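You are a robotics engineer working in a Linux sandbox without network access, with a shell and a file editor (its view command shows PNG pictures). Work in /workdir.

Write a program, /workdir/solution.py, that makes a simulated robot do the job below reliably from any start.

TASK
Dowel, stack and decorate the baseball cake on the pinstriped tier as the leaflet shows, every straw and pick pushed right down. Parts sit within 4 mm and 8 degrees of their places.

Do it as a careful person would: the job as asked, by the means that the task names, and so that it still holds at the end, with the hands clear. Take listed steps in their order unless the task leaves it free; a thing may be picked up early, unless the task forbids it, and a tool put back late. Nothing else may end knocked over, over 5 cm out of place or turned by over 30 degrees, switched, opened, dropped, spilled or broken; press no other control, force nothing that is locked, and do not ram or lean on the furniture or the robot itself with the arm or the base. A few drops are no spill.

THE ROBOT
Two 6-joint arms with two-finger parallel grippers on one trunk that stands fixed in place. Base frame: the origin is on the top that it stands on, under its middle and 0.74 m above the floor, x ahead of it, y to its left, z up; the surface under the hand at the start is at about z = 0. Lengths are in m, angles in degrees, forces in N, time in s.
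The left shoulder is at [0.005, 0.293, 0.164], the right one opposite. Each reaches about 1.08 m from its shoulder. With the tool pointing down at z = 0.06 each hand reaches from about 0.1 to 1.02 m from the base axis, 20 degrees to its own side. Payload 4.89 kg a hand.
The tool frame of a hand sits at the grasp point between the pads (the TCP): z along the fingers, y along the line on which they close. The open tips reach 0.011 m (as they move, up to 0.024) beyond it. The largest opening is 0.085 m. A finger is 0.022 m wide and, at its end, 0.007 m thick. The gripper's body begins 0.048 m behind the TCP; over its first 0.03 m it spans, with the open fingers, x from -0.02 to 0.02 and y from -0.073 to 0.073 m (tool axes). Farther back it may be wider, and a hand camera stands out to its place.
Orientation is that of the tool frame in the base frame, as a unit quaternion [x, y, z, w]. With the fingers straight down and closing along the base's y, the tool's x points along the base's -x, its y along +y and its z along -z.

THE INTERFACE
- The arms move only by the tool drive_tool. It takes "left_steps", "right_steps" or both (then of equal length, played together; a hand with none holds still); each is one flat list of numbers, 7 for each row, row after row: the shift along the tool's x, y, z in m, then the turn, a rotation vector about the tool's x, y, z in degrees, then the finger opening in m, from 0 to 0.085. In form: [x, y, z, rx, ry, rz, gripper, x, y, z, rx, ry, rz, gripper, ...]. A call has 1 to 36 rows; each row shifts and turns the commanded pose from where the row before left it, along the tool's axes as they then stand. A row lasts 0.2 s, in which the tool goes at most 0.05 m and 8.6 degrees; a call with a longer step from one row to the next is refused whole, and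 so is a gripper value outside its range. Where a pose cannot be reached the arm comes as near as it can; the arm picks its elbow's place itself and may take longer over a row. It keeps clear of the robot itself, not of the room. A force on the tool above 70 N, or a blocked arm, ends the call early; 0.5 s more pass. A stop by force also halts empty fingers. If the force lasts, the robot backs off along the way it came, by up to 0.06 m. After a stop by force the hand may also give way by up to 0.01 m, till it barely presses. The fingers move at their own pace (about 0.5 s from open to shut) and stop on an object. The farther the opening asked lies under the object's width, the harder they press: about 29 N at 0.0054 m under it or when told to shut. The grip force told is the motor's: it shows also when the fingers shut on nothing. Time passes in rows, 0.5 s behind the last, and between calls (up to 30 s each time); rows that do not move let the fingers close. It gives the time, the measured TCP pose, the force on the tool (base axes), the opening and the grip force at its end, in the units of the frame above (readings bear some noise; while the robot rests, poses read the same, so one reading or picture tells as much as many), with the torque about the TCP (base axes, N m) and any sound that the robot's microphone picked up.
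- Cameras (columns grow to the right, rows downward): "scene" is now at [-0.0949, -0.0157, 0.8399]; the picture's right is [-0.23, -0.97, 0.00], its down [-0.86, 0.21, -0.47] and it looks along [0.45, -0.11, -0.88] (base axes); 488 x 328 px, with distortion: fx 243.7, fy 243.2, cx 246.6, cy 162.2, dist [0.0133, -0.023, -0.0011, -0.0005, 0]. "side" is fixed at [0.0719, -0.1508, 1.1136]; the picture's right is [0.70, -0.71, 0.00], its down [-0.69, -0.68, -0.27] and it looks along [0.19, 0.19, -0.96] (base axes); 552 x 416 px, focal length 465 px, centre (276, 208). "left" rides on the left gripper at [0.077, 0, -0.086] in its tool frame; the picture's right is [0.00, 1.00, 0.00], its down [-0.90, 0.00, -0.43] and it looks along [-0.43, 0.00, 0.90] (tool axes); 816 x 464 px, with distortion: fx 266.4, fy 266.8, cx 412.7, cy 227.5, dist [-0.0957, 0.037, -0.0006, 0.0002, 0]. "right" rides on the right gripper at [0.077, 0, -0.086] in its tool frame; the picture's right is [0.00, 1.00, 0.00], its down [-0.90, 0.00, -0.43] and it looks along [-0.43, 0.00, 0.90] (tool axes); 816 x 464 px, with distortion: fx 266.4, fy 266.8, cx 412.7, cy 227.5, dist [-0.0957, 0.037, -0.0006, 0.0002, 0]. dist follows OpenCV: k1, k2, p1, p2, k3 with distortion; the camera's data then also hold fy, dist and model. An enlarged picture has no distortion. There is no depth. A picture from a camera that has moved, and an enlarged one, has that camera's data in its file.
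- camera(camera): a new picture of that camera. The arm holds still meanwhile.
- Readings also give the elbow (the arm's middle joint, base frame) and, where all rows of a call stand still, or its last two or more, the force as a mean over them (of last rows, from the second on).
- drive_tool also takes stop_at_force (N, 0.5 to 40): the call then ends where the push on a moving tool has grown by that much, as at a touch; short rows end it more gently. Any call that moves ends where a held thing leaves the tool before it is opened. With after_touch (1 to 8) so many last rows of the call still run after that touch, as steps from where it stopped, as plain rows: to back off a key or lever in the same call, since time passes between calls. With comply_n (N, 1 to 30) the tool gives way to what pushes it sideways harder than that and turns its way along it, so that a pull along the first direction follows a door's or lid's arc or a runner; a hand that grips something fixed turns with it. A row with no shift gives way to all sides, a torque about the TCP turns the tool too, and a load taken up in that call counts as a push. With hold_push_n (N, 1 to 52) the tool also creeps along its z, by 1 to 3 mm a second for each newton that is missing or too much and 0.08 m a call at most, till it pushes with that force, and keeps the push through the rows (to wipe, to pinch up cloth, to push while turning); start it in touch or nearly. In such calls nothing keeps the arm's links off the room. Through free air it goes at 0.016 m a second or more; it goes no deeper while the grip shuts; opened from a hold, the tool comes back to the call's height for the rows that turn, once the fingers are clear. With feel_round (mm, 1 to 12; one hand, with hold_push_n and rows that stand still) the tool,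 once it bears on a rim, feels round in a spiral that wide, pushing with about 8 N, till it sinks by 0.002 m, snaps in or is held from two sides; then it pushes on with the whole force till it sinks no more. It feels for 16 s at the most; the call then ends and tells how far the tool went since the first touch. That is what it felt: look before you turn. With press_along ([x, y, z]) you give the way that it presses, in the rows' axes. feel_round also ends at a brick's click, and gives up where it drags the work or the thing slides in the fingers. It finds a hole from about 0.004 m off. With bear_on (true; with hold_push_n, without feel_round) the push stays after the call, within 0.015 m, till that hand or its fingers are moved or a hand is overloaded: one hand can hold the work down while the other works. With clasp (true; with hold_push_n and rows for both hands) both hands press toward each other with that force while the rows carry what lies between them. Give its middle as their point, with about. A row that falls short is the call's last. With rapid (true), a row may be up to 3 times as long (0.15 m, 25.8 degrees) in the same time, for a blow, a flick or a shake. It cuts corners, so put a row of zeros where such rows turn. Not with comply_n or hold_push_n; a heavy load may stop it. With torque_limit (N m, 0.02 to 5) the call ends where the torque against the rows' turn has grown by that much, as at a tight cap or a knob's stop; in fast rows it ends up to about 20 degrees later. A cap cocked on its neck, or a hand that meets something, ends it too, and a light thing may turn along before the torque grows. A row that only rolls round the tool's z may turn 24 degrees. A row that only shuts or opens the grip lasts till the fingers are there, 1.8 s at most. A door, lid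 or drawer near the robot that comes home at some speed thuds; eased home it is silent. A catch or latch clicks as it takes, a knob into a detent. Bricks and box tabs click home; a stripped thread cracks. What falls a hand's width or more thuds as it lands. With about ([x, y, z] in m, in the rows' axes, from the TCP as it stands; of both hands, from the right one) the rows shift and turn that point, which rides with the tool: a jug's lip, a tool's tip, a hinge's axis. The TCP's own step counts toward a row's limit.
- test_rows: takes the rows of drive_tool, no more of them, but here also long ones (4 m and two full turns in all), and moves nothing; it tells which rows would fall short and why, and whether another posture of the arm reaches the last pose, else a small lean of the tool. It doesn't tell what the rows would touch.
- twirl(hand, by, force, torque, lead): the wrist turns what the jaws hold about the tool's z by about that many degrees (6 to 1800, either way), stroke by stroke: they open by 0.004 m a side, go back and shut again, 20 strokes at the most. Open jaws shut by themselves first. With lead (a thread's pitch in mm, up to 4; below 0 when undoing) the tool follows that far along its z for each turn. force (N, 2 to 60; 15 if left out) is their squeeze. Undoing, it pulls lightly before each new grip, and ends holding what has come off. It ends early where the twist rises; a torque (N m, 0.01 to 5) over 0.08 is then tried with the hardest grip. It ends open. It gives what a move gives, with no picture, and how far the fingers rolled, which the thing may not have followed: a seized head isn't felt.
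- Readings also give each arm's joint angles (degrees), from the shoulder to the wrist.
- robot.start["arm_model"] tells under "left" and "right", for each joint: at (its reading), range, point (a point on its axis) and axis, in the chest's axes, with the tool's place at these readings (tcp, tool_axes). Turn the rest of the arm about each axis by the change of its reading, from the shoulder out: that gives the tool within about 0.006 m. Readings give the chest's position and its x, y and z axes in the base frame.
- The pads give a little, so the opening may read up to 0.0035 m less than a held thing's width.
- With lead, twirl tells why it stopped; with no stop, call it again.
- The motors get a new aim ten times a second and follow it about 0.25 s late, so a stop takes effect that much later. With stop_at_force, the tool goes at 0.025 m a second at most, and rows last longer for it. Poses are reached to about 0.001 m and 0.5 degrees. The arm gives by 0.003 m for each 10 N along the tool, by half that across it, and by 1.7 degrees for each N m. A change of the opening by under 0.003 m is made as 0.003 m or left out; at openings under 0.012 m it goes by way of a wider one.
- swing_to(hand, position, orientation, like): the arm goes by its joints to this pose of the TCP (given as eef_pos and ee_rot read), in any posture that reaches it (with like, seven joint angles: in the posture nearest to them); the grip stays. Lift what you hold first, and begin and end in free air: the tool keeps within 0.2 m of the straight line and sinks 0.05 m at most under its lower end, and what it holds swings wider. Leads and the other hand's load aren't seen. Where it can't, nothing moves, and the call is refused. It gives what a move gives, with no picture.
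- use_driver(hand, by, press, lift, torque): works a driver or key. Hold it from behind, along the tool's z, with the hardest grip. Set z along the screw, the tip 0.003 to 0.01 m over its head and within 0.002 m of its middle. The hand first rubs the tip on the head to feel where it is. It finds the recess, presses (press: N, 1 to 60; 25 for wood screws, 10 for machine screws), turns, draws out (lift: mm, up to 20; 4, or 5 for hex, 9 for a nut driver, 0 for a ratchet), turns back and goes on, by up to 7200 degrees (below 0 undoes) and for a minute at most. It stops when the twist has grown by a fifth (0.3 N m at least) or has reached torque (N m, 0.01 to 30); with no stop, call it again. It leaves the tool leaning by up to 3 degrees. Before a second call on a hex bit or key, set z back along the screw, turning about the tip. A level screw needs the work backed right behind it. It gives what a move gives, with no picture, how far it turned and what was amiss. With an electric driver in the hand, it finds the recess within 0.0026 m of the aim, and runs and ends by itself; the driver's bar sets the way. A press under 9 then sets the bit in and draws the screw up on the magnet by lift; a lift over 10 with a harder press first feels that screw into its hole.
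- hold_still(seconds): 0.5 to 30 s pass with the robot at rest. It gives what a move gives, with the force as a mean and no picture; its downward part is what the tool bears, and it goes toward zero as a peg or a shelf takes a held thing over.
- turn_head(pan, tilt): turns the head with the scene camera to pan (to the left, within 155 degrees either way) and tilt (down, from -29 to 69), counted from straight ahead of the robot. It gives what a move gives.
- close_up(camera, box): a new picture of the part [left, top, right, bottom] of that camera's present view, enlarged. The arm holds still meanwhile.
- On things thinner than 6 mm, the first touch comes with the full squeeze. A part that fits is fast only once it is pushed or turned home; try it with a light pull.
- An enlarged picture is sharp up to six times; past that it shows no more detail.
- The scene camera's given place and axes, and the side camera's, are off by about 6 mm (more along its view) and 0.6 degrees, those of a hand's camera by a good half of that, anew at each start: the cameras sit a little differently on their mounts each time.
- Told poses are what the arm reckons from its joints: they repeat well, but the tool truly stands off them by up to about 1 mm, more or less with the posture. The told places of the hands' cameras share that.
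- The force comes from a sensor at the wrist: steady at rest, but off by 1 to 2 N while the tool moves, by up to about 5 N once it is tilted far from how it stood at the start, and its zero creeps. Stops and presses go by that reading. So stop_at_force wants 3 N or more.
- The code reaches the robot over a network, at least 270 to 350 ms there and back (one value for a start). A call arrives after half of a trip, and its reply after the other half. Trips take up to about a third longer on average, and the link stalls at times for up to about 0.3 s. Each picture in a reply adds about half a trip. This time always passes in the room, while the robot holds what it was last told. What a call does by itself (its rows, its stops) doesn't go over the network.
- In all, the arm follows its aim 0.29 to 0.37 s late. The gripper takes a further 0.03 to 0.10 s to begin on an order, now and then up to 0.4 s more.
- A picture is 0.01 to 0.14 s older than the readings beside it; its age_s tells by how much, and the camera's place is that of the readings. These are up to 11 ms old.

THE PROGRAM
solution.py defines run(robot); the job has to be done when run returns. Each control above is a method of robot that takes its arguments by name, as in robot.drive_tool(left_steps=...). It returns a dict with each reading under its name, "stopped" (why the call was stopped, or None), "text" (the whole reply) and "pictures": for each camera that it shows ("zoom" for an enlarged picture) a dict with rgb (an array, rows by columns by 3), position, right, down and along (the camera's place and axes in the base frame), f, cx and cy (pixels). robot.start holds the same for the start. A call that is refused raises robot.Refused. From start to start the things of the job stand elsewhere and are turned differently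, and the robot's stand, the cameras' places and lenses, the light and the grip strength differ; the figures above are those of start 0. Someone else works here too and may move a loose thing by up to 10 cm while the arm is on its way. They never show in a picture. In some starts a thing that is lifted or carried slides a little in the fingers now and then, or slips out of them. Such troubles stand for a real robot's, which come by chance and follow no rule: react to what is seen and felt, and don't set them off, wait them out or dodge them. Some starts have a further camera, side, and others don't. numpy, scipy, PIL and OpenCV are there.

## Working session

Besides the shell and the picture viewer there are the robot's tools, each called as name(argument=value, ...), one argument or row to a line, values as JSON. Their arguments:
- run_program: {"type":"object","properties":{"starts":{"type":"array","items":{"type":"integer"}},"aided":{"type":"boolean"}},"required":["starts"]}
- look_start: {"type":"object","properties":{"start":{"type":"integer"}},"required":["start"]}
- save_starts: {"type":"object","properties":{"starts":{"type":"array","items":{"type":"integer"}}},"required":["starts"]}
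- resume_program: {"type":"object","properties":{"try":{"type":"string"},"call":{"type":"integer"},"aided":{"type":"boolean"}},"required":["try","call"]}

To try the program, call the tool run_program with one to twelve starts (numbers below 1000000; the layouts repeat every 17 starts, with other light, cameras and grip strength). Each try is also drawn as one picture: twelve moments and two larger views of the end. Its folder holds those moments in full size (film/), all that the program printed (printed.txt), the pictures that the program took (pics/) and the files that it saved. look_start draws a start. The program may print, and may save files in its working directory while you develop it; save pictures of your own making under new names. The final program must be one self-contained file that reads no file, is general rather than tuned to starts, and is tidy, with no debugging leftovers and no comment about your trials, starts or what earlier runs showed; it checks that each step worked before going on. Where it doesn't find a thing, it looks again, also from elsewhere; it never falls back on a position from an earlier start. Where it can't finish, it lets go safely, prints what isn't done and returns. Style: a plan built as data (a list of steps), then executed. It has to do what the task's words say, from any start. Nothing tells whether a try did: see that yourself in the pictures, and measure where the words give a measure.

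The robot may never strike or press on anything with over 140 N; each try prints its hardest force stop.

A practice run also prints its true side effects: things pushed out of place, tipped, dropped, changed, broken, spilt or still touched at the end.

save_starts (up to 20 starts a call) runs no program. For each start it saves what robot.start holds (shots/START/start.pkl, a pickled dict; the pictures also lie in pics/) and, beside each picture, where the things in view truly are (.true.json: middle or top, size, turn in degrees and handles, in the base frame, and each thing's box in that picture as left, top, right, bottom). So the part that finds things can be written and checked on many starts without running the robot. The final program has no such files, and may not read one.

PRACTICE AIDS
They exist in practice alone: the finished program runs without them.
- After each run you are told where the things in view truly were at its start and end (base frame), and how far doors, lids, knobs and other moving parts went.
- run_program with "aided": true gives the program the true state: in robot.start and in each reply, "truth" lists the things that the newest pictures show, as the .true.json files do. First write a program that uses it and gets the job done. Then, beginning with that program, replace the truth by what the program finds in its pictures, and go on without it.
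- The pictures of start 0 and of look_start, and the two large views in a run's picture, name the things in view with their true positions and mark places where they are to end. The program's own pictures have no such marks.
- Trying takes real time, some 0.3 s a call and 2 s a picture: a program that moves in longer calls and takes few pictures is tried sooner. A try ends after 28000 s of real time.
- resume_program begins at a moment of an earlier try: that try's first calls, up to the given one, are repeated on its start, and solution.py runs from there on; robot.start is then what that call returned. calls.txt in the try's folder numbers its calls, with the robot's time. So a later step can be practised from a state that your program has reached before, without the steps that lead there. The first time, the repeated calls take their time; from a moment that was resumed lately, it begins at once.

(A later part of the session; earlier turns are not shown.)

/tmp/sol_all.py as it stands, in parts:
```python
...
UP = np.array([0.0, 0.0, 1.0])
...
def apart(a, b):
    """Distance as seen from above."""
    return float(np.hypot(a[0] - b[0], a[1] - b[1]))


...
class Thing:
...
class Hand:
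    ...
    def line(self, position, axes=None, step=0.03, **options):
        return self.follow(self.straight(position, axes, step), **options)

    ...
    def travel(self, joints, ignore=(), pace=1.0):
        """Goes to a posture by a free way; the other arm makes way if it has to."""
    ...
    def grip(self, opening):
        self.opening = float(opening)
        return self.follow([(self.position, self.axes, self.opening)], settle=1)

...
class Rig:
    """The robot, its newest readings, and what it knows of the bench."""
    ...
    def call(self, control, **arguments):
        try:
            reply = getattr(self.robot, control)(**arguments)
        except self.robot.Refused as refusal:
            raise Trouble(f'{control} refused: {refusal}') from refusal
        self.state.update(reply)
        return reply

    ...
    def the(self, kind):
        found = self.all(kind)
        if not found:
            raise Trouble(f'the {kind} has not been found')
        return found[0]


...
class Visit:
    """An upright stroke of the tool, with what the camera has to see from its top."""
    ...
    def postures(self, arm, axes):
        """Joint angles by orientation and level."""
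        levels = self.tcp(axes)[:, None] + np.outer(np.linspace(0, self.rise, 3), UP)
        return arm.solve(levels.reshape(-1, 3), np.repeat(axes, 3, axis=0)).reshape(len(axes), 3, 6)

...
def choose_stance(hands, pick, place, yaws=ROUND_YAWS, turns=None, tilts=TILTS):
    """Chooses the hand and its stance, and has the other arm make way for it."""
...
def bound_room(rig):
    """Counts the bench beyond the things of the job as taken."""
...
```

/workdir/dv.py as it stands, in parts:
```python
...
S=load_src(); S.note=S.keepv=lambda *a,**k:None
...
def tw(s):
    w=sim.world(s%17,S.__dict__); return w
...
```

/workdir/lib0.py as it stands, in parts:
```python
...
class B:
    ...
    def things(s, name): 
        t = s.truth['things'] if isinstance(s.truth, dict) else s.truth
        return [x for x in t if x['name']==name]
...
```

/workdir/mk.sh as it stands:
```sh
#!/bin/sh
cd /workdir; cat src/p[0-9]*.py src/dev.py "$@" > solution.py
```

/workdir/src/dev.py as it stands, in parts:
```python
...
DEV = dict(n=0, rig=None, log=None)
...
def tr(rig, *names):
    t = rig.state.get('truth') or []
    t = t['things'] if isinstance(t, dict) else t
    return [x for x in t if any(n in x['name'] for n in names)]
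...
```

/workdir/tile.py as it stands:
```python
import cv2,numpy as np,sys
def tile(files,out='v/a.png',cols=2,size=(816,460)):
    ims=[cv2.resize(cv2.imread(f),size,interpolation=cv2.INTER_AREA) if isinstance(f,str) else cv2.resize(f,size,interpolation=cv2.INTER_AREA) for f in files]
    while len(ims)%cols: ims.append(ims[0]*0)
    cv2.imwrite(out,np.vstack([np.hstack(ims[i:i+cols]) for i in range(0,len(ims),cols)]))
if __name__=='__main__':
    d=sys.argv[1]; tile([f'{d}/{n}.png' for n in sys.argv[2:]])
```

```bash
cd /workdir; cat e8.py; echo ------; cat e9.py; echo -----; grep -l "clasp" runs/*/solution.py; for d in runs/013* runs/014* runs/015*; do echo "## $d"; cut -c1-230 $d/printed.txt | head -24; done
```

```text
def extra(r): return [l for l in r['text'].split('\n') if not l.startswith(('left_','right_','chest','head','time','left joints','right joints'))]
def run(robot):
    b = B(robot); h='left'
    b.go(h,[0.398+0.02,0.171+0.035,0.13],down(0),op=0)
    b.go(h,[0.398+0.02,0.171+0.035,0.092],down(0),tail=2)
    for F in (5,7,9,11,13,15,18,22):
        r=b.call('drive_tool',left_steps=[0,0,0,0,0,0,0]*10,hold_push_n=F); b.show(h,str(F))
        b.call('close_up',camera='side',box=[240,110,320,180]); print(extra(r), b.things('grass tier'))
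    b.go(h,d=[0,0,0.1])
    b.zoom_at(h,[0.398,0.171,0.06],80,'g')
    h='right'
    b.go(h,[0.427,-0.385,0.12],down(0))
    b.go(h,[0.427,-0.385,0.07],down(0))
    r=b.go(h,d=[0,0,-0.02],step=0.002,stop_at_force=3)
    for op in (0.079,0.076,0.073,0.070):
        r=b.go(h,op=op,tail=3)
        b.call('close_up',camera='right',box=[240,110,560,380]); print(extra(r), b.things('baseball tier'))
    b.go(h,op=0.085); b.go(h,d=[0,0,0.05])
    print('.'*1500)
------
def run(robot):
    rig = Rig(robot); R, L = rig.right, rig.left
    cake = tr(rig, 'pinstr')[0]
    def go(q1, q2, q3):
        s = R.follow(R.along([R.joints, np.array([q1, q2, q3, q2 + q3, 90, 0.])], 0.6)); return s
    if cake['centre'][1] < -0.3:
        for q2, q3 in ((-25, 100), (5, 65)):
            go(-30, q2, q3)
            for q1 in (-45, -55, -62, -68, -74, -80, -90, -105):
                s = go(q1, q2, q3); snap(rig, 'left', 'h%d_%d' % (q2, -q1) if q1 in (-62, -90) else None)
                if not tr(rig, 'pinstr'): snap(rig, 'scene')
                print(q1, q2, R.joints, s, brief(tr(rig, 'pinstr')))
                if s or apart(tr(rig, 'pinstr')[0]['centre'], cake['centre']) > 0.004: break
            cake = tr(rig, 'pinstr')[0]
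            go(-30, q2, q3)
    else:
        for q2, q3 in ((-35, 110), (-15, 90), (10, 55)):
            go(0, q2, q3); out = []
            for q1 in (-9, -12, -15, -18, -22, -27):
                s = go(q1, q2, q3); snap(rig, 'side')
                c = sorted(tr(rig, 'candle'), key=lambda t: t['centre'][0])[0]
                out.append((q1, c['centre'], c['tilt']))
                if c['tilt'] > 1 or s: break
            print(q2, out, s)
            go(0, q2, q3)
-----
runs/011_start0/solution.py
## runs/013_start1
 t=1.8 dt=1.8 left p=[0.4195 0.2501 0.4201] z=[ 0.002  0.002 -1.   ] F=[0.5, 0.0, 0.1] T=[-0.03, 0.07, 0.01] w=0.0851 g=0.1 stop=None
 t=3.6 dt=1.5 right p=[ 0.4194 -0.2504  0.3199] z=[ 0.002  0.004 -1.   ] F=[0.4, 0.2, -0.3] T=[0.01, 0.07, -0.01] w=0.012 g=0.1 stop=None
 t=7.8 dt=3.6 left p=[0.4204 0.1504 0.4302] z=[ 0.0008 -0.9009 -0.434 ] F=[-4.1, -0.5, -1.3] T=[-0.12, -0.27, 0.48] w=0.0851 g=0.0 stop=None
 t=12.1 dt=3.6 right p=[ 0.4198 -0.2498  0.3195] z=[-0.0028  0.     -1.    ] F=[0.4, 0.5, 0.2] T=[-0.05, 0.06, -0.01] w=0.012 g=0.0 stop=None
 t=16.1 dt=3.3 right p=[ 0.4999 -0.2492  0.4001] z=[-0.4219 -0.0033 -0.9066] F=[-0.3, 0.9, 1.3] T=[-0.1, -0.13, 0.06] w=0.012 g=0.2 stop=None
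 t=19.9 dt=5.0 left p=[0.3003 0.2995 0.3991] z=[-0.002 -0.004 -1.   ] F=[-0.2, -0.3, 0.3] T=[0.07, -0.04, 0.01] w=0.0851 g=0.0 stop=None
 t=23.4 dt=4.1 left p=[0.2501 0.2504 0.4503] z=[-0.7543 -0.6315 -0.1795] F=[-3.2, 0.2, -5.3] T=[-0.48, 0.47, 0.29] w=0.0851 g=0.0 stop=None
 t=26.2 dt=2.0 left p=[0.2491 0.1994 0.3001] z=[-0.5889 -0.4939 -0.6397] F=[-2.0, -0.2, -2.6] T=[-0.17, 0.04, 0.12] w=0.0851 g=0.1 stop=None
......................................................................................................................................................................................................................................
## runs/014_start0
 t=2.4 dt=2.0 left p=[0.4183 0.2056 0.1296] z=[ 0.    -0.002 -1.   ] F=[0.1, -0.4, -0.3] T=[0.06, 0.01, -0.01] w=0.0 g=21.6 stop=None
 t=3.9 dt=1.0 left p=[0.4181 0.2064 0.0924] z=[-0.002 -0.    -1.   ] F=[0.2, 0.2, 0.1] T=[-0.03, 0.03, 0.0] w=0.0 g=21.4 stop=None
5 t=6.8 dt=3.6 left p=[0.4181 0.2066 0.0837] z=[ 0.  0. -1.] F=[-1.5, 0.5, 3.7] T=[-0.02, 0.0, -0.01] w=0.0 g=19.2 stop=None
[] [{'name': 'grass tier', 'centre': [0.398, 0.171, 0.03], 'size': [0.132, 0.132, 0.062], 'yaw': -90.0, 'tilt': 0, 'foot_top_z': [-0.001, 0.061]}]
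7 t=10.1 dt=4.6 left p=[0.4185 0.2065 0.0823] z=[ 0.  0. -1.] F=[-2.4, 0.4, 6.5] T=[0.01, 0.03, 0.0] w=0.0 g=19.1 stop=None
[] [{'name': 'grass tier', 'centre': [0.398, 0.171, 0.029], 'size': [0.132, 0.132, 0.062], 'yaw': -90.0, 'tilt': 0, 'foot_top_z': [-0.002, 0.06]}]
9 t=13.3 dt=4.1 left p=[0.4186 0.2064 0.0818] z=[ 0.  0. -1.] F=[-2.9, 0.6, 8.9] T=[0.02, 0.06, -0.02] w=0.0 g=18.4 stop=None
[] [{'name': 'grass tier', 'centre': [0.398, 0.171, 0.029], 'size': [0.132, 0.132, 0.062], 'yaw': -90.0, 'tilt': 0, 'foot_top_z': [-0.002, 0.06]}]
11 t=16.6 dt=4.0 left p=[0.4185 0.2064 0.0816] z=[ 0.  0. -1.] F=[-2.8, 0.5, 10.7] T=[0.05, 0.13, 0.0] w=0.0 g=18.6 stop=None
[] [{'name': 'grass tier', 'centre': [0.398, 0.171, 0.029], 'size': [0.132, 0.132, 0.062], 'yaw': -90.0, 'tilt': 0, 'foot_top_z': [-0.002, 0.06]}]
13 t=19.9 dt=4.1 left p=[0.4185 0.2064 0.0813] z=[ 0.  0. -1.] F=[-3.3, 0.9, 12.1] T=[0.02, 0.15, 0.0] w=0.0 g=18.9 stop=None
[] [{'name': 'grass tier', 'centre': [0.398, 0.171, 0.029], 'size': [0.132, 0.132, 0.062], 'yaw': -90.0, 'tilt': 0, 'foot_top_z': [-0.002, 0.06]}]
15 t=23.2 dt=3.8 left p=[0.4187 0.2064 0.0808] z=[ 0.  0. -1.] F=[-3.8, 1.1, 14.5] T=[0.01, 0.17, -0.02] w=0.0 g=19.3 stop=None
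[] [{'name': 'grass tier', 'centre': [0.398, 0.171, 0.028], 'size': [0.132, 0.132, 0.062], 'yaw': -90.0, 'tilt': 0, 'foot_top_z': [-0.003, 0.059]}]
18 t=26.5 dt=3.9 left p=[0.4185 0.2064 0.0779] z=[ 0.  0. -1.] F=[-4.5, 1.0, 16.6] T=[0.05, 0.07, -0.04] w=0.0 g=19.2 stop=None
[] [{'name': 'grass tier', 'centre': [0.398, 0.171, 0.027], 'size': [0.132, 0.132, 0.062], 'yaw': -90.0, 'tilt': 0, 'foot_top_z': [-0.004, 0.058]}]
22 t=29.8 dt=4.0 left p=[0.4181 0.2063 0.0736] z=[ 0.  0. -1.] F=[-5.3, 1.1, 19.4] T=[0.08, 0.14, -0.05] w=0.0 g=19.1 stop=None
[] [{'name': 'grass tier', 'centre': [0.398, 0.171, 0.025], 'size': [0.132, 0.132, 0.062], 'yaw': -90.0, 'tilt': 0, 'foot_top_z': [-0.006, 0.056]}]
 t=31.7 dt=1.8 left p=[0.4176 0.2064 0.167 ] z=[ 0.  0. -1.] F=[0.4, -0.1, -0.1] T=[0.01, 0.05, -0.02] w=0.0 g=21.4 stop=None
 t=34.6 dt=2.3 right p=[ 0.4261 -0.3847  0.1201] z=[-0.002  0.002 -1.   ] F=[-0.9, 0.0, 0.3] T=[0.01, -0.13, 0.0] w=0.0852 g=0.1 stop=None
 t=35.9 dt=2.0 right p=[ 0.4282 -0.3851  0.0704] z=[ 0.  0. -1.] F=[-0.6, -0.4, 0.2] T=[0.06, -0.1, 0.02] w=0.0852 g=0.1 stop=None
 t=38.3 dt=3.4 right p=[ 0.4279 -0.385   0.0592] z=[ 0.  0. -1.] F=[-0.3, -0.4, 0.6] T=[0.06, -0.05, 0.01] w=0.0852 g=0.1 stop=stopped in row 8 (right hand): the force on the tool changed by as much as was asked; the commanded pos
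 t=41.0 dt=5.1 right p=[ 0.428  -0.3856  0.0599] z=[ 0.  0. -1.] F=[-1.8, -0.4, 2.4] T=[-0.01, -0.16, 0.0] w=0.0807 g=7.6 stop=None
[] [{'name': 'baseball tier', 'centre': [0.426, -0.385, 0.039], 'size': [0.094, 0.094, 0.078], 'yaw': -58.0, 'tilt': 0, 'foot_top_z': [0.0, 0.078]}]
## runs/015_start0
-35 [(-9, [0.159, -0.284, 0.063], 0), (-12, [0.159, -0.284, 0.063], 0), (-15, [0.162, -0.285, 0.063], 4)] None
-15 [(-9, [0.162, -0.284, 0.063], 4)] None
10 [(-9, [0.162, -0.284, 0.063], 4)] None
## runs/015_start12
-45 -25 [-44.8 -25.   99.9  75.   90.3   0.3] None pins[0.315, -0.431, 0.054] y-94.0 t0
-55 -25 [-54.9 -25.  100.1  75.1  90.   -0.3] None pins[0.315, -0.431, 0.054] y-94.0 t0
-62 -25 [-57.7 -25.  100.1  75.1  89.8  -0.3] stopped in row 4 (right hand): the arm was blocked (upper arm on something outside); the commanded pose is now the measured one pins[0.315, -0.432, 0.053] y-94.0 t0
-45 5 [-44.9   5.   65.   70.1  90.   -0.5] None pins[0.315, -0.432, 0.054] y-94.0 t0
-55 5 [-55.    5.   65.   70.   90.2   0.1] None pins[0.315, -0.432, 0.054] y-94.0 t0
-62 5 [-62.1   4.9  65.1  70.   89.8  -0.1] None pins[0.319, -0.436, 0.052] y-93.0 t1
```

```bash
cd /workdir; cat runs/011_start0/solution.py | tail -60; cut -c1-200 runs/011_start0/printed.txt | head -50; ls runs/011_start0 runs/011_start0/film
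```

```text
        return [x for x in t if x['name']==name]
    def zoom_at(s, h, X, half, name):
        p,R = s.pose(h); c = s.r.start.get('pictures',{}).get(h) or dict(f=266.4,fy=266.8,cx=412.7,cy=227.5,dist=[-0.0957,0.037])
        o = p + R@A([0.077,0,-0.086]); M = A([R@A([0,1,0.]), R@A([-0.902,0,-0.432]), R@A([-0.432,0,0.902])])
        q = M@(A(X)-o); x,y = q[:2]/q[2]; r2=x*x+y*y; k=1+c['dist'][0]*r2+c['dist'][1]*r2*r2
        u,v = c['cx']+c['f']*x*k, c['cy']+c['fy']*y*k
        box=[max(0,u-half*1.77),max(0,v-half),min(816,u+half*1.77),min(464,v+half)]
        r = s.call('close_up', camera=h, box=[int(b) for b in box]); pic=r['pictures']['zoom']
        pickle.dump(dict(pic=pic,p=p,R=R,truth=s.truth), open(name+'.pkl','wb'))
        cv2.imwrite(name+'.png', pic['rgb'][:,:,::-1])
        return pic
def back(pic,uv,z):
    uv=np.atleast_2d(uv).astype(float)
    d=np.outer((uv[:,0]-pic['cx'])/pic['f'],pic['right'])+np.outer((uv[:,1]-pic['cy'])/pic['f'],pic['down'])+pic['along']
    return pic['position']+d*((z-pic['position'][2])/d[:,2])[:,None]
def T(b,name):
    for t in b.things(name): print('   ',name,t['centre'],t['yaw'],t['tilt'],t['foot_top_z'])
def fine(b,h,p,R,tol=0.0004,n=4):
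    b.go(h,p,R)
    for i in range(n):
        if np.linalg.norm((b.pose(h)[0]-p)[:2])<tol: break
        b.go(h,p,R)
def carry(b, mid, d, turn=0, n=5, tag='', **k):
    for h in ('left','right'):
        p,R=b.pose(h); rows=[]
        for i in range(n):
            rows+=list(R.T@A(d,float)/n)+list(R.T@A([0,0,turn/n]))+[b.open[h]]
            R=Rz(turn/n)@R
        k[h+'_steps']=[float(v) for v in rows]
    p,R=b.pose('right')
    r=b.call('drive_tool',about=[float(v) for v in R.T@(A(mid)-p)],**k)
    b.show('left',tag); b.show('right',tag)
    print('   gap',np.linalg.norm(b.pose('left')[0]-b.pose('right')[0]).round(4), [l for l in r['text'].split('\n') if not l.startswith(('left_','right_','chest','head','time','left joints','right joints'))])
    return r
def run(robot):
    b = B(robot)
    c = A([0.398,0.171,0.04]); tau=38; w=0.07
    s = np.sqrt(0.058**2-(w/2)**2)+0.017
    RL,RR=down(90,tau),down(-90,tau)
    y=A([0,1.,0])
    b.go('left',c+y*(s+0.02)+[0,0,0.25],RL,op=w)
    b.go('right',c-y*(s+0.02)+[0,0,0.25],RR,op=w)
    b.move({'left':(c+y*(s+0.01),RL,w),'right':(c-y*(s+0.01),RR,w)},step=0.025)
    print(b.last['left_joint angles'],b.last['right_joint angles'])
    b.call('hold_still',seconds=0.5); b.show('left'); b.show('right')
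    b.call('close_up',camera='side',box=[190,70,370,220])
    b.move({'left':(c+y*(s+0.002),RL,w),'right':(c-y*(s+0.002),RR,w)},step=0.004)
    carry(b,c,[0,0,0],n=10,clasp=True,hold_push_n=6,tag='clasp')
    carry(b,c,[0,0,0],n=5,clasp=True,hold_push_n=6,tag='clasp')
    b.zoom_at('left',c,150,'cl'); T(b,'grass tier')
    carry(b,c,[0,0,0.02],n=8,clasp=True,hold_push_n=6,tag='lift'); c=c+[0,0,0.02]
    b.call('hold_still',seconds=2); b.show('left'); b.show('right')
    b.zoom_at('right',c,150,'cr'); T(b,'grass tier')
    carry(b,c,[0,0,0],turn=20,n=8,clasp=True,hold_push_n=6,tag='turn')
    b.zoom_at('right',c,150,'cr2'); T(b,'grass tier')
    carry(b,c,[0,0,-0.02],n=10,clasp=True,hold_push_n=6,tag='down')
    b.zoom_at('right',c,150,'cr3'); T(b,'grass tier')
    u=Rz(20)@y
    b.move({'left':(b.pose('left')[0]+u*0.015,b.pose('left')[1],w),'right':(b.pose('right')[0]-u*0.015,b.pose('right')[1],w)},step=0.005)
    print('.'*1500)
 t=3.2 dt=2.2 left p=[0.3984 0.2542 0.2898] z=[ 0.0049 -0.6188 -0.7855] F=[-0.6, 0.0, -1.3] T=[-0.15, -0.14, 0.06] w=0.0705 g=0.0 stop=None
 t=6.8 dt=2.8 right p=[0.3983 0.0879 0.29  ] z=[-0.0009  0.6177 -0.7864] F=[1.7, -1.3, 0.2] T=[0.13, 0.11, 0.18] w=0.0699 g=0.0 stop=None
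 t=9.9 dt=3.4 left p=[0.3975 0.2452 0.0722] z=[ 0.     -0.6177 -0.7864] F=[-0.4, -0.1, -1.4] T=[-0.15, -0.12, 0.04] w=0.0705 g=0.1 stop=stopped in row 11 (right hand): the force on the tool passed its
 t=9.9 dt=3.4 right p=[0.399  0.0958 0.0735] z=[ 0.0027  0.6149 -0.7886] F=[1.0, -1.9, 2.8] T=[-0.1, 0.11, 0.14] w=0.0699 g=0.0 stop=stopped in row 11 (right hand): the force on the tool passed its li
[-19.1, -5.2, 0.0, 145.1, 125.6, 54.3, 66.3] [31.8, 23.8, 0.0, 122.6, 168.8, 58.6, 128.1]
 t=11.1 dt=1.8 left p=[0.3976 0.2451 0.0726] z=[-0.0013 -0.6188 -0.7856] F=[-0.4, 0.0, -1.5] T=[-0.18, -0.11, 0.05] w=0.0705 g=0.1 stop=None
 t=11.1 dt=1.8 right p=[0.3987 0.0959 0.0739] z=[ 0.0022  0.6174 -0.7867] F=[1.4, -1.8, 2.1] T=[-0.02, 0.12, 0.17] w=0.0699 g=0.0 stop=None
 t=14.0 dt=4.0 left p=[0.3977 0.2385 0.049 ] z=[-0.0018 -0.6184 -0.7858] F=[0.1, -0.1, -2.0] T=[-0.2, -0.06, 0.0] w=0.0705 g=0.1 stop=stopped in row 9 (right hand): the force on the tool passed its li
 t=14.0 dt=4.0 right p=[0.3977 0.1009 0.0551] z=[ 0.0062  0.5768 -0.8168] F=[-0.2, -2.2, 2.6] T=[0.02, -0.02, 0.0] w=0.0699 g=0.0 stop=stopped in row 9 (right hand): the force on the tool passed its l
clasp t=16.9 dt=4.1 left p=[0.3975 0.2328 0.0488] z=[-0.0009 -0.6184 -0.7858] F=[0.2, 2.1, -1.3] T=[-0.17, -0.11, 0.1] w=0.0705 g=0.6 stop=None
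clasp t=16.9 dt=4.1 right p=[0.3974 0.1065 0.0562] z=[ 0.0036  0.5791 -0.8153] F=[-0.2, -2.7, 5.3] T=[-0.3, 0.13, 0.11] w=0.0705 g=0.6 stop=None
   gap 0.1265 ['stops so far: 2, the hardest at 70 N']
clasp t=18.7 dt=3.9 left p=[0.3978 0.2317 0.0493] z=[-0.0018 -0.6163 -0.7875] F=[-0.7, 3.0, -1.4] T=[-0.18, -0.11, 0.05] w=0.0708 g=0.9 stop=None
clasp t=18.7 dt=3.9 right p=[0.3978 0.1072 0.0563] z=[ 0.0067  0.5794 -0.815 ] F=[0.7, -5.1, 5.0] T=[-0.34, 0.19, -0.01] w=0.0705 g=1.1 stop=None
   gap 0.1247 ['stops so far: 2, the hardest at 70 N']
    grass tier [0.398, 0.169, 0.031] -91.0 0 [0.0, 0.062]
lift t=21.6 dt=3.7 left p=[0.3978 0.2308 0.0683] z=[-0.0018 -0.6163 -0.7875] F=[0.3, 5.3, -4.1] T=[-0.15, -0.1, 0.02] w=0.0708 g=0.7 stop=None
lift t=21.6 dt=3.7 right p=[0.3976 0.1082 0.073 ] z=[ 0.0053  0.5827 -0.8127] F=[0.5, -6.5, -1.6] T=[0.07, 0.03, 0.1] w=0.0708 g=1.1 stop=None
   gap 0.1227 ['stops so far: 2, the hardest at 70 N']
 t=24.4 dt=3.8 left p=[0.3978 0.2307 0.0682] z=[-0.0018 -0.6163 -0.7875] F=[-0.1, 5.0, -4.2] T=[-0.17, -0.11, 0.03] w=0.0708 g=1.1 stop=None
 t=24.4 dt=3.8 right p=[0.3976 0.1083 0.073 ] z=[ 0.0049  0.5852 -0.8109] F=[0.6, -6.3, -1.8] T=[0.11, 0.0, 0.08] w=0.0705 g=0.9 stop=None
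    grass tier [0.398, 0.169, 0.046] -91.0 0 [0.014, 0.077]
turn t=27.3 dt=3.1 left p=[0.3773 0.2271 0.0687] z=[ 0.213  -0.5798 -0.7864] F=[-1.3, 3.9, -4.1] T=[-0.12, -0.11, -0.02] w=0.0708 g=2.1 stop=None
turn t=27.3 dt=3.1 right p=[0.4191 0.1123 0.0729] z=[-0.1975  0.5512 -0.8107] F=[3.0, -5.8, -0.7] T=[0.08, 0.06, 0.05] w=0.0708 g=2.2 stop=None
   gap 0.1222 ['stops so far: 2, the hardest at 70 N']
    grass tier [0.398, 0.169, 0.045] -71.0 0 [0.014, 0.076]
down t=31.3 dt=4.5 left p=[0.3781 0.2275 0.0506] z=[ 0.2099 -0.5783 -0.7883] F=[-3.5, 7.1, 3.6] T=[-0.1, -0.1, 0.0] w=0.0687 g=5.3 stop=None
down t=31.3 dt=4.5 right p=[0.4204 0.1118 0.0548] z=[-0.1978  0.5534 -0.8091] F=[2.2, -9.0, 4.5] T=[0.16, 0.03, 0.11] w=0.0696 g=3.4 stop=None
   gap 0.1233 ['stops so far: 2, the hardest at 70 N']
    grass tier [0.399, 0.169, 0.031] -71.0 0 [0.0, 0.062]
 t=33.4 dt=2.4 left p=[0.3727 0.2385 0.0488] z=[ 0.2076 -0.5799 -0.7878] F=[-0.5, -0.1, -1.2] T=[-0.1, -0.18, 0.03] w=0.0708 g=0.1 stop=None
 t=33.4 dt=2.4 right p=[0.4242 0.0991 0.0541] z=[-0.1965  0.5552 -0.8081] F=[1.6, -1.8, 0.9] T=[0.12, 0.08, 0.1] w=0.0711 g=0.0 stop=None
........................................................................................................................................................................................................
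runs/011_start0:
calls.txt
cl.pkl
cl.png
cr.pkl
cr.png
cr2.pkl
cr2.png
cr3.pkl
cr3.png
film
film.png
pics
printed.txt
solution.py

runs/011_start0/film:
00_0s.png
01_7s.png
02_7s.png
03_14s.png
04_14s.png
05_19s.png
06_19s.png
07_24s.png
08_24s.png
09_31s.png
10_31s.png
11_34s.png
```

```bash
cd /workdir; python - <<'E'
from tile import tile
import glob
d='runs/011_start0/'
print(glob.glob(d+'pics/*.png'))
tile([d+'film/07_24s.png',sorted(glob.glob(d+'pics/*.png'))[0],d+'cl.png',d+'cr2.png'])
E
python - <<'E'
import sys; sys.path.insert(0,'/workdir')
import os; os.chdir('/workdir')
from dv import *
for s in range(17):
    w=tw(s); print(s,' '.join('%s(%.3f,%.3f,%d)'%(t.kind[:2],t.foot[0],t.foot[1],t.yaw) for t in w if t.kind in S.TOPS))
E
```

```text
['runs/011_start0/pics/011_zoom.png', 'runs/011_start0/pics/021_zoom.png', 'runs/011_start0/pics/000_scene.png', 'runs/011_start0/pics/000_left.png', 'runs/011_start0/pics/018_zoom.png', 'runs/011_start0/pics/000_right.png', 'runs/011_start0/pics/016_zoom.png', 'runs/011_start0/pics/006_zoom.png', 'runs/011_start0/pics/000_side.png']
0 ba(0.359,-0.081,-178) gr(0.398,0.171,-180) ba(0.427,-0.385,-148) ra(0.175,0.174,93) ra(0.212,-0.334,118)
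1 ba(0.329,-0.012,-181) gr(0.416,0.222,-174) ba(0.577,-0.231,-250) ra(0.254,0.243,93) ra(0.253,-0.285,61)
2 ba(0.353,-0.121,-183) gr(0.440,0.161,-173) ba(0.450,-0.379,-33) ra(0.288,0.123,94) ra(0.250,-0.400,106)
3 ba(0.362,-0.035,-181) gr(0.345,0.266,-181) ba(0.373,-0.254,3) ra(0.185,0.235,80) ra(0.213,-0.307,102)
4 ba(0.315,-0.429,-184) gr(0.431,-0.180,-176) ba(0.369,-0.666,-117) ra(0.283,-0.162,90) ra(0.206,-0.723,86)
5 ba(0.298,-0.067,-182) gr(0.399,0.203,-180) ba(0.404,-0.300,-264) ra(0.233,0.191,97) ra(0.203,-0.361,115)
6 ba(0.354,-0.025,-1) gr(0.418,0.243,-163) ba(0.490,-0.252,74) ra(0.244,0.231,78) ra(0.209,-0.325,113)
7 ba(0.352,-0.223,-180) gr(0.442,0.009,-177) ba(0.517,-0.555,-234) ra(0.267,0.013,86) ra(0.360,-0.553,95)
8 ba(0.369,-0.425,-179) gr(0.428,-0.161,-170) ba(0.439,-0.676,-44) ra(0.282,-0.183,94) ra(0.204,-0.691,98)
9 ba(0.390,-0.124,-180) gr(0.433,0.146,-183) ba(0.566,-0.334,-108) ra(0.198,0.132,107) ra(0.304,-0.424,84)
10 ba(0.333,-0.119,5) gr(0.362,0.116,-172) ba(0.465,-0.385,-119) ra(0.181,0.135,104) ra(0.256,-0.461,68)
11 ba(0.307,-0.080,-183) gr(0.350,0.181,-198) ba(0.470,-0.315,-41) ra(0.172,0.173,85) ra(0.272,-0.411,108)
12 ba(0.315,-0.431,-184) gr(0.382,-0.194,-185) ba(0.424,-0.780,0) ra(0.178,-0.169,96) ra(0.140,-0.678,93)
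13 ba(0.266,-0.079,-176) gr(0.386,0.207,-179) ba(0.575,-0.311,-31) ra(0.180,0.180,69) ra(0.282,-0.356,104)
14 ba(0.365,-0.132,-178) gr(0.433,0.105,-181) ba(0.535,-0.433,-101) ra(0.247,0.134,84) ra(0.233,-0.434,80)
15 ba(0.384,-0.128,-184) gr(0.404,0.168,-176) ba(0.518,-0.330,4) ra(0.189,0.131,85) ra(0.251,-0.431,62)
16 ba(0.340,-0.032,-180) gr(0.435,0.193,-175) ba(0.588,-0.235,-154) ra(0.210,0.214,86) ra(0.266,-0.328,116)
```

View /workdir/v/a.png

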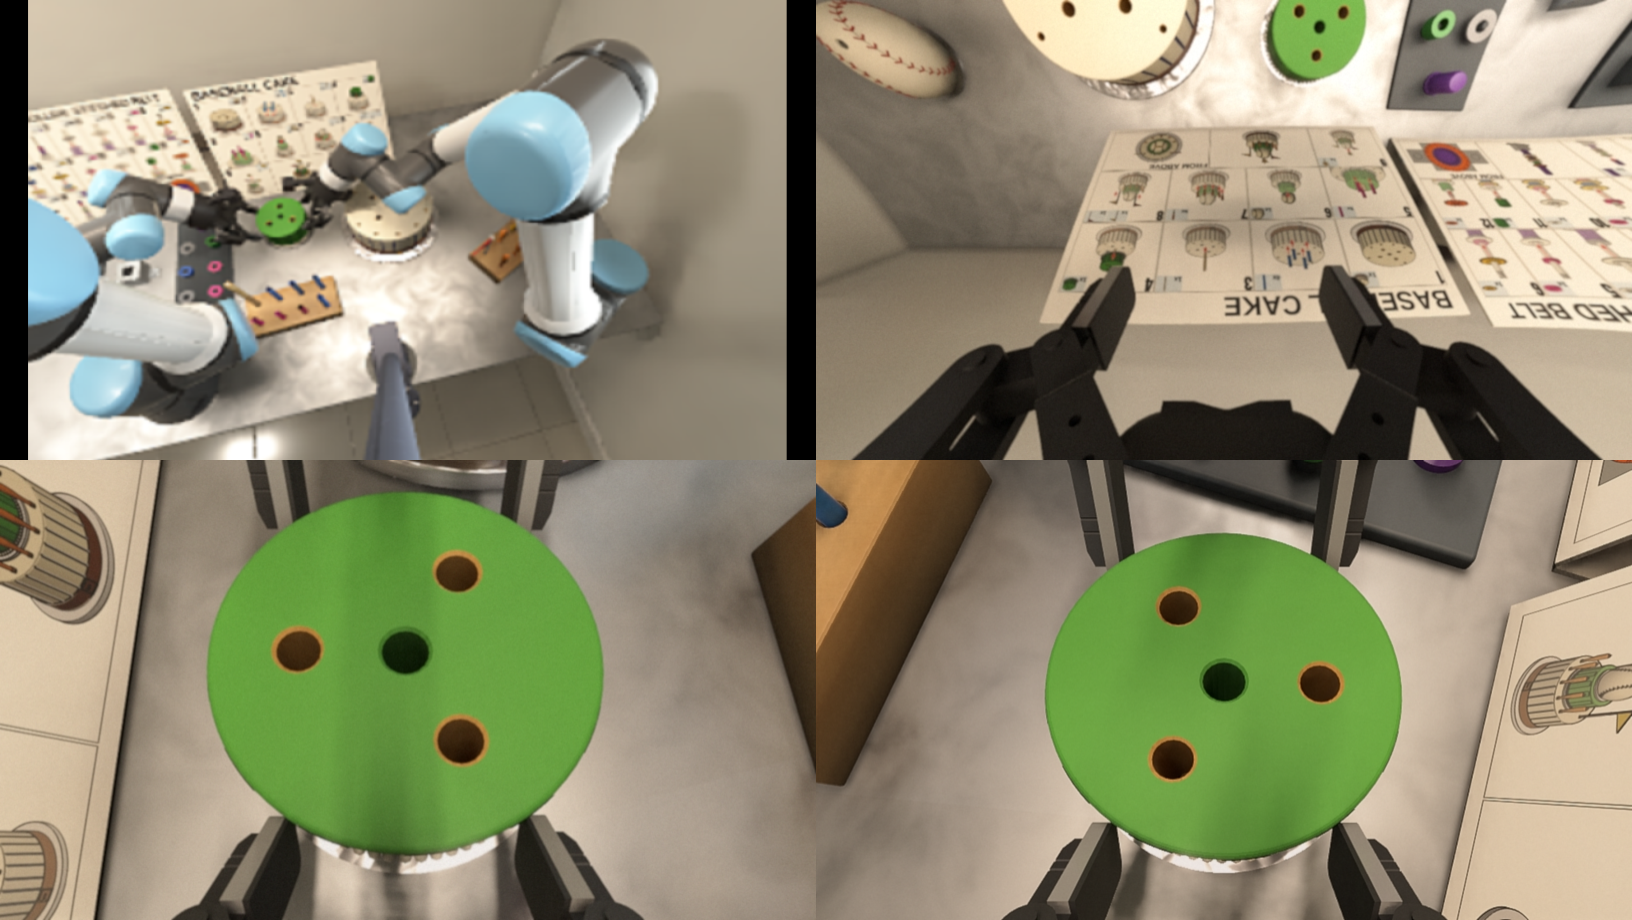

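```bash
cd /workdir; grep -l "baseball" runs/0*/solution.py | tr '\n' ' '; echo; tail -n +24 runs/014_start0/printed.txt | cut -c1-170 | head -10; for d in runs/009* runs/010* runs/012*; do grep -q baseball $d/solution.py && { echo "## $d"; sed -n '/^def run/,$p' $d/solution.py; cut -c1-175 $d/printed.txt | head -50; }; done
```

```text
runs/008_start0/solution.py runs/009_start0/solution.py runs/014_start0/solution.py runs/016_start4/solution.py runs/017_start0/solution.py runs/018_start17/solution.py runs/018_start18/solution.py runs/018_start19/solution.py runs/018_start20/solution.py runs/018_start21/solution.py runs/018_start22/solution.py runs/018_start23/solution.py runs/018_start24/solution.py runs/018_start25/solution.py runs/018_start27/solution.py runs/018_start29/solution.py runs/018_start30/solution.py runs/020_start19/solution.py runs/020_start20/solution.py runs/020_start21/solution.py runs/020_start22/solution.py runs/020_start24/solution.py runs/020_start25/solution.py runs/020_start26/solution.py runs/020_start27/solution.py runs/020_start28/solution.py runs/020_start31/solution.py runs/020_start32/solution.py runs/020_start33/solution.py 
[] [{'name': 'baseball tier', 'centre': [0.426, -0.385, 0.039], 'size': [0.094, 0.094, 0.078], 'yaw': -58.0, 'tilt': 0, 'foot_top_z': [0.0, 0.078]}]
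 t=43.3 dt=3.6 right p=[ 0.4282 -0.3856  0.0603] z=[ 0.     0.004 -1.   ] F=[-1.3, 0.0, 2.8] T=[0.11, -0.15, 0.05] w=0.0792 g=13.9 stop=None
[] [{'name': 'baseball tier', 'centre': [0.427, -0.385, 0.039], 'size': [0.094, 0.094, 0.078], 'yaw': -57.0, 'tilt': 0, 'foot_top_z': [0.0, 0.078]}]
 t=45.6 dt=3.9 right p=[ 0.4282 -0.3857  0.0608] z=[ 0.004 -0.    -1.   ] F=[-1.5, -0.6, 4.0] T=[0.18, -0.03, 0.01] w=0.0768 g=17.0 stop=None
[] [{'name': 'baseball tier', 'centre': [0.427, -0.386, 0.039], 'size': [0.094, 0.094, 0.078], 'yaw': -57.0, 'tilt': 0, 'foot_top_z': [0.0, 0.078]}]
 t=48.4 dt=4.3 right p=[ 0.4283 -0.3856  0.0612] z=[ 0.002  0.002 -1.   ] F=[-1.8, -0.9, 6.6] T=[0.32, -0.02, 0.04] w=0.0747 g=17.8 stop=None
[] [{'name': 'baseball tier', 'centre': [0.427, -0.386, 0.039], 'size': [0.094, 0.094, 0.078], 'yaw': -57.0, 'tilt': 0, 'foot_top_z': [0.0, 0.078]}]
 t=50.5 dt=3.3 right p=[ 0.4283 -0.3857  0.0612] z=[ 0.002  0.004 -1.   ] F=[-0.4, -0.3, 0.2] T=[0.05, -0.06, 0.02] w=0.0852 g=0.1 stop=None
 t=51.8 dt=2.5 right p=[ 0.427  -0.3855  0.1096] z=[ 0.002  0.002 -1.   ] F=[0.7, -0.6, 0.0] T=[0.08, 0.11, -0.02] w=0.0852 g=0.0 stop=None
..........................................................................................................................................................................
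## runs/009_start0
def run(robot):
    b = B(robot); h='right'
    c = A([0.427,-0.385,0.032])
    b.go('left',[0.36,0.0,0.12+0.08],Rz(60)@down(0,60))
    b.go(h,[0.427,-0.385,0.12],down(0))
    print(b.last['right_joint angles'])
    b.zoom_at('left',[0.14,-0.3,0.11],70,'shoulder')
    for op in (0.078,0.07):
        fine(b,h,A([0.427,-0.385,0.07]),down(0))
        r=b.go(h,d=[0,0,-0.02],step=0.002,stop_at_force=3)
        b.go(h,op=op,tail=3)
        b.zoom_at(h,c,150,'grip'); T(b,'baseball tier')
        b.go(h,d=[0,0,0.02],step=0.004)
        b.call('hold_still',seconds=1); b.show(h)
        b.zoom_at(h,c,150,'lift'); T(b,'baseball tier')
        b.call('hold_still',seconds=5); b.show(h)
        b.zoom_at(h,c,150,'lift2'); T(b,'baseball tier')
        r=b.go(h,d=[0,0,-0.025],step=0.002,stop_at_force=3)
        b.go(h,op=0.085,tail=3)
        b.go(h,d=[0,0,0.03])
    b.go(h,d=[0,0,0.05])
    b.zoom_at(h,c,100,'after'); T(b,'baseball tier')
 t=3.0 dt=2.1 left p=[0.3601 0.0002 0.1996] z=[-0.4328 -0.7509 -0.4988] F=[-0.6, 0.4, -1.2] T=[-0.26, -0.08, 0.17] w=0.0852 g=0.0 stop=None
 t=5.5 dt=2.7 right p=[ 0.4265 -0.3848  0.12  ] z=[-0.002  0.002 -1.   ] F=[0.0, -0.9, 0.3] T=[0.13, 0.01, 0.02] w=0.0852 g=0.1 stop=None
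[-15.9, -11.1, 0.0, 135.0, 123.7, 89.9, -16.0]
 t=7.3 dt=3.4 right p=[ 0.4277 -0.3854  0.0702] z=[ 0.  0. -1.] F=[-0.3, -0.5, 0.7] T=[0.07, -0.04, 0.02] w=0.0852 g=0.1 stop=None
 t=8.3 dt=2.6 right p=[ 0.4266 -0.3849  0.0702] z=[ 0.  0. -1.] F=[0.2, -0.4, 0.9] T=[0.06, 0.03, 0.02] w=0.0852 g=0.0 stop=None
 t=9.4 dt=2.3 right p=[ 0.4276 -0.3854  0.0705] z=[ 0.  0. -1.] F=[0.1, -0.3, 0.4] T=[0.06, 0.02, 0.02] w=0.0852 g=0.2 stop=None
 t=10.5 dt=2.1 right p=[ 0.4265 -0.3849  0.0692] z=[ 0.  0. -1.] F=[-0.1, -0.7, 0.8] T=[0.11, -0.02, 0.01] w=0.0852 g=0.0 stop=None
 t=11.6 dt=2.1 right p=[ 0.4267 -0.385   0.0702] z=[ 0.  0. -1.] F=[-0.1, -0.9, 0.1] T=[0.13, -0.02, 0.0] w=0.0852 g=0.1 stop=None
 t=14.1 dt=5.5 right p=[ 0.4278 -0.3851  0.059 ] z=[ 0.  0. -1.] F=[0.5, -0.5, 0.7] T=[0.07, 0.06, 0.02] w=0.0852 g=0.0 stop=stopped in row 9 (right hand): the force on the to
 t=16.6 dt=5.8 right p=[ 0.4276 -0.3851  0.06  ] z=[ 0.004 -0.    -1.   ] F=[-0.1, -1.0, 4.6] T=[0.3, 0.16, 0.05] w=0.0804 g=10.7 stop=None
    baseball tier [0.427, -0.385, 0.039] -58.0 0 [0.0, 0.078]
 t=19.1 dt=6.1 right p=[ 0.4272 -0.385   0.0793] z=[ 0.004 -0.    -1.   ] F=[-0.1, -0.3, -3.3] T=[0.06, -0.01, -0.01] w=0.0801 g=10.4 stop=None
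 t=20.9 dt=4.0 right p=[ 0.4272 -0.385   0.0791] z=[ 0.004 -0.    -1.   ] F=[-0.3, -0.2, -3.3] T=[0.03, -0.04, -0.02] w=0.0801 g=9.5 stop=None
    baseball tier [0.426, -0.385, 0.058] -58.0 0 [0.019, 0.097]
 t=27.1 dt=13.0 right p=[ 0.4272 -0.385   0.0791] z=[ 0.004 -0.    -1.   ] F=[-0.2, -0.2, -3.4] T=[0.01, -0.03, -0.02] w=0.0801 g=9.8 stop=None
    baseball tier [0.426, -0.385, 0.058] -58.0 0 [0.019, 0.097]
 t=30.8 dt=7.9 right p=[ 0.4271 -0.3846  0.06  ] z=[ 0.004 -0.    -1.   ] F=[-0.5, -0.8, -1.8] T=[0.13, -0.08, 0.01] w=0.0801 g=9.8 stop=stopped in row 12 (right hand): the fo
 t=32.6 dt=3.8 right p=[ 0.4271 -0.3845  0.06  ] z=[ 0.004 -0.    -1.   ] F=[-0.5, -0.9, 0.6] T=[0.14, -0.07, 0.0] w=0.0852 g=0.0 stop=None
 t=33.7 dt=2.6 right p=[ 0.4268 -0.3846  0.0905] z=[ 0.004 -0.    -1.   ] F=[-0.1, 0.0, -0.3] T=[0.01, -0.01, -0.02] w=0.0852 g=0.0 stop=None
 t=34.8 dt=2.2 right p=[ 0.4272 -0.3851  0.0695] z=[ 0.004  0.    -1.   ] F=[0.0, -0.4, 0.1] T=[0.08, -0.03, 0.02] w=0.0852 g=0.1 stop=None
 t=37.3 dt=5.4 right p=[ 0.428  -0.3852  0.0581] z=[ 0.004  0.    -1.   ] F=[-0.5, -1.6, 1.1] T=[0.12, -0.08, 0.01] w=0.0852 g=0.0 stop=stopped in row 9 (right hand): the forc
 t=39.8 dt=6.2 right p=[ 0.4277 -0.3852  0.0604] z=[-0.002 -0.002 -1.   ] F=[1.7, 0.3, 5.6] T=[0.02, -0.09, 0.04] w=0.0744 g=17.0 stop=None
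    baseball tier [0.425, -0.381, 0.039] -56.0 0 [0.0, 0.078]
 t=42.1 dt=3.5 right p=[ 0.4272 -0.3849  0.0785] z=[-0.002 -0.002 -1.   ] F=[0.4, -0.6, -3.2] T=[0.09, 0.05, -0.01] w=0.0744 g=16.8 stop=None
 t=43.9 dt=3.3 right p=[ 0.4271 -0.3849  0.0783] z=[-0.002 -0.002 -1.   ] F=[0.3, -0.5, -3.6] T=[0.06, 0.05, 0.0] w=0.0744 g=16.9 stop=None
    baseball tier [0.424, -0.381, 0.057] -56.0 0 [0.018, 0.096]
 t=50.1 dt=12.0 right p=[ 0.4271 -0.3849  0.0783] z=[-0.002 -0.002 -1.   ] F=[0.4, -0.7, -3.3] T=[0.1, 0.05, 0.0] w=0.0744 g=16.5 stop=None
    baseball tier [0.424, -0.381, 0.057] -56.0 0 [0.018, 0.096]
 t=53.6 dt=6.1 right p=[ 0.4273 -0.3851  0.0606] z=[-0.002 -0.002 -1.   ] F=[-0.3, 0.1, -2.0] T=[-0.03, -0.04, 0.02] w=0.0744 g=17.0 stop=stopped in row 11 (right hand): the f
 t=55.5 dt=3.0 right p=[ 0.4273 -0.3851  0.0606] z=[-0.002 -0.002 -1.   ] F=[-0.6, -0.2, 0.6] T=[0.02, -0.08, 0.01] w=0.0849 g=0.0 stop=None
 t=56.6 dt=2.5 right p=[ 0.4272 -0.385   0.0908] z=[ 0.    -0.002 -1.   ] F=[0.0, -0.8, 0.4] T=[0.12, 0.0, -0.01] w=0.0849 g=0.1 stop=None
 t=57.9 dt=2.5 right p=[ 0.4271 -0.3849  0.1407] z=[ 0.    -0.002 -1.   ] F=[-0.1, -0.7, 0.3] T=[0.11, -0.02, 0.0] w=0.0849 g=0.1 stop=None
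    baseball tier [0.424, -0.381, 0.039] -56.0 0 [0.0, 0.078]
```

```bash
cd /workdir; head -c 400 src/truths.py; python - <<'E'
from dv import *
W=[]
for s in range(17):
    w=tw(s); rack=None; row=[]
    for i,t in enumerate(w):
        if t.kind=='rack': rack=i
        row.append((t.kind,[round(float(x),4) for x in t.foot],round(float(t.yaw),1),rack if t.kind in S.STICKS else None))
    W.append(row)
open('src/truths.py','w').write('\n\nWORLDS = %r\n'%W+'''
def true_world(rig, layout=None):
    if layout is None:
        ts = tr(rig, 'pinstr', 'grass', 'baseball')
        key = {'pin': 0, 'gra': 1, 'bas': 2}
        layout = int(np.argmin([sum(apart(t['centre'], w[key[t['name'][:3]]][1]) for t in ts) for w in WORLDS]))
    w = WORLDS[layout]
    rig.things = [Thing(k, np.array(f), y) for k, f, y, _ in w]
    for t, x in zip(rig.things, w): t.on = None if x[3] is None else rig.things[x[3]]
    bound_room(rig); b = rig.things[0].foot
    rig.room.right_wall, rig.room.leaflet_end = b[1] - 0.49, b[1] - 0.07
    rig.room.leaflet_foot = max(rig.room.leaflet_foot, max(rig.things[0].foot[0] + 0.155, rig.things[1].foot[0] + 0.092))
    return layout
''')
E
cat > e15.py <<'E'
def run(robot):
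    rig = DEV['rig'] = Rig(robot); n = true_world(rig); h = rig.right; ball = rig.the('ball')
    last = {0: 0.079, 1: 0.078, 2: 0.0775, 3: 0.077, 5: 0.0765, 6: 0.076, 7: 0.0755, 9: 0.075, 10: 0.074, 11: 0.073}[n]
    v = Visit(ball.foot + 0.06 * UP, 0.06, 0.085, [], [ball])
    st = choose_stance([h], v, v, tilts=(0,))
    h.opening = 0.085
    h.travel(v.postures(h.arm, st.pick_axes[None])[0, -1])
    h.line(ball.foot + 0.066 * UP, st.pick_axes)
    f = h.force
    s = h.line(ball.foot + 0.054 * UP, st.pick_axes, step=0.001, stop_at_force=3)
    out = ['touch z %.4f F %.1f' % (h.position[2], (h.force - f)[2])]
    for w in (0.081, 0.081, 0.08, 0.08, 0.08, last):
        h.grip(0.085); h.grip(w)
        out.append('%.1f>%.1f %.1fN' % (w * 1000, h.width * 1000, h.squeeze))
    s = h.line(h.position + 0.02 * UP, step=0.004)
    rig.call('hold_still', seconds=3); rig.call('camera', camera='right')
    out.append('lift %s %.1f %.1fN F%.1f %s' % (s, h.width * 1000, h.squeeze, (h.force - f)[2], tr(rig, 'baseball')[0]['foot_top_z']))
    h.line(h.position - 0.02 * UP, step=0.002); h.grip(0.085); h.line(h.position + 0.05 * UP)
    print(n, ' | '.join(out))
E
./mk.sh src/truths.py e15.py
```

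```text
TRUTHS={0: [{'name': 'pinstriped tier', 'centre': [0.359, -0.081, 0.054], 'yaw': -88.0}, {'name': 'grass tier', 'centre': [0.398, 0.171, 0.031], 'yaw': -90.0}, {'name': 'baseball tier', 'centre': [0.427, -0.385, 0.039], 'yaw': -58.0}, {'name': 'long dowel straw', 'centre': [0.157, 0.104, 0.067], 'yaw': 93.0}, {'name': 'long dowel straw', 'centre': [0.197, 0.199, 0.067], 'yaw': 93.0}, {'name': 'lon
```

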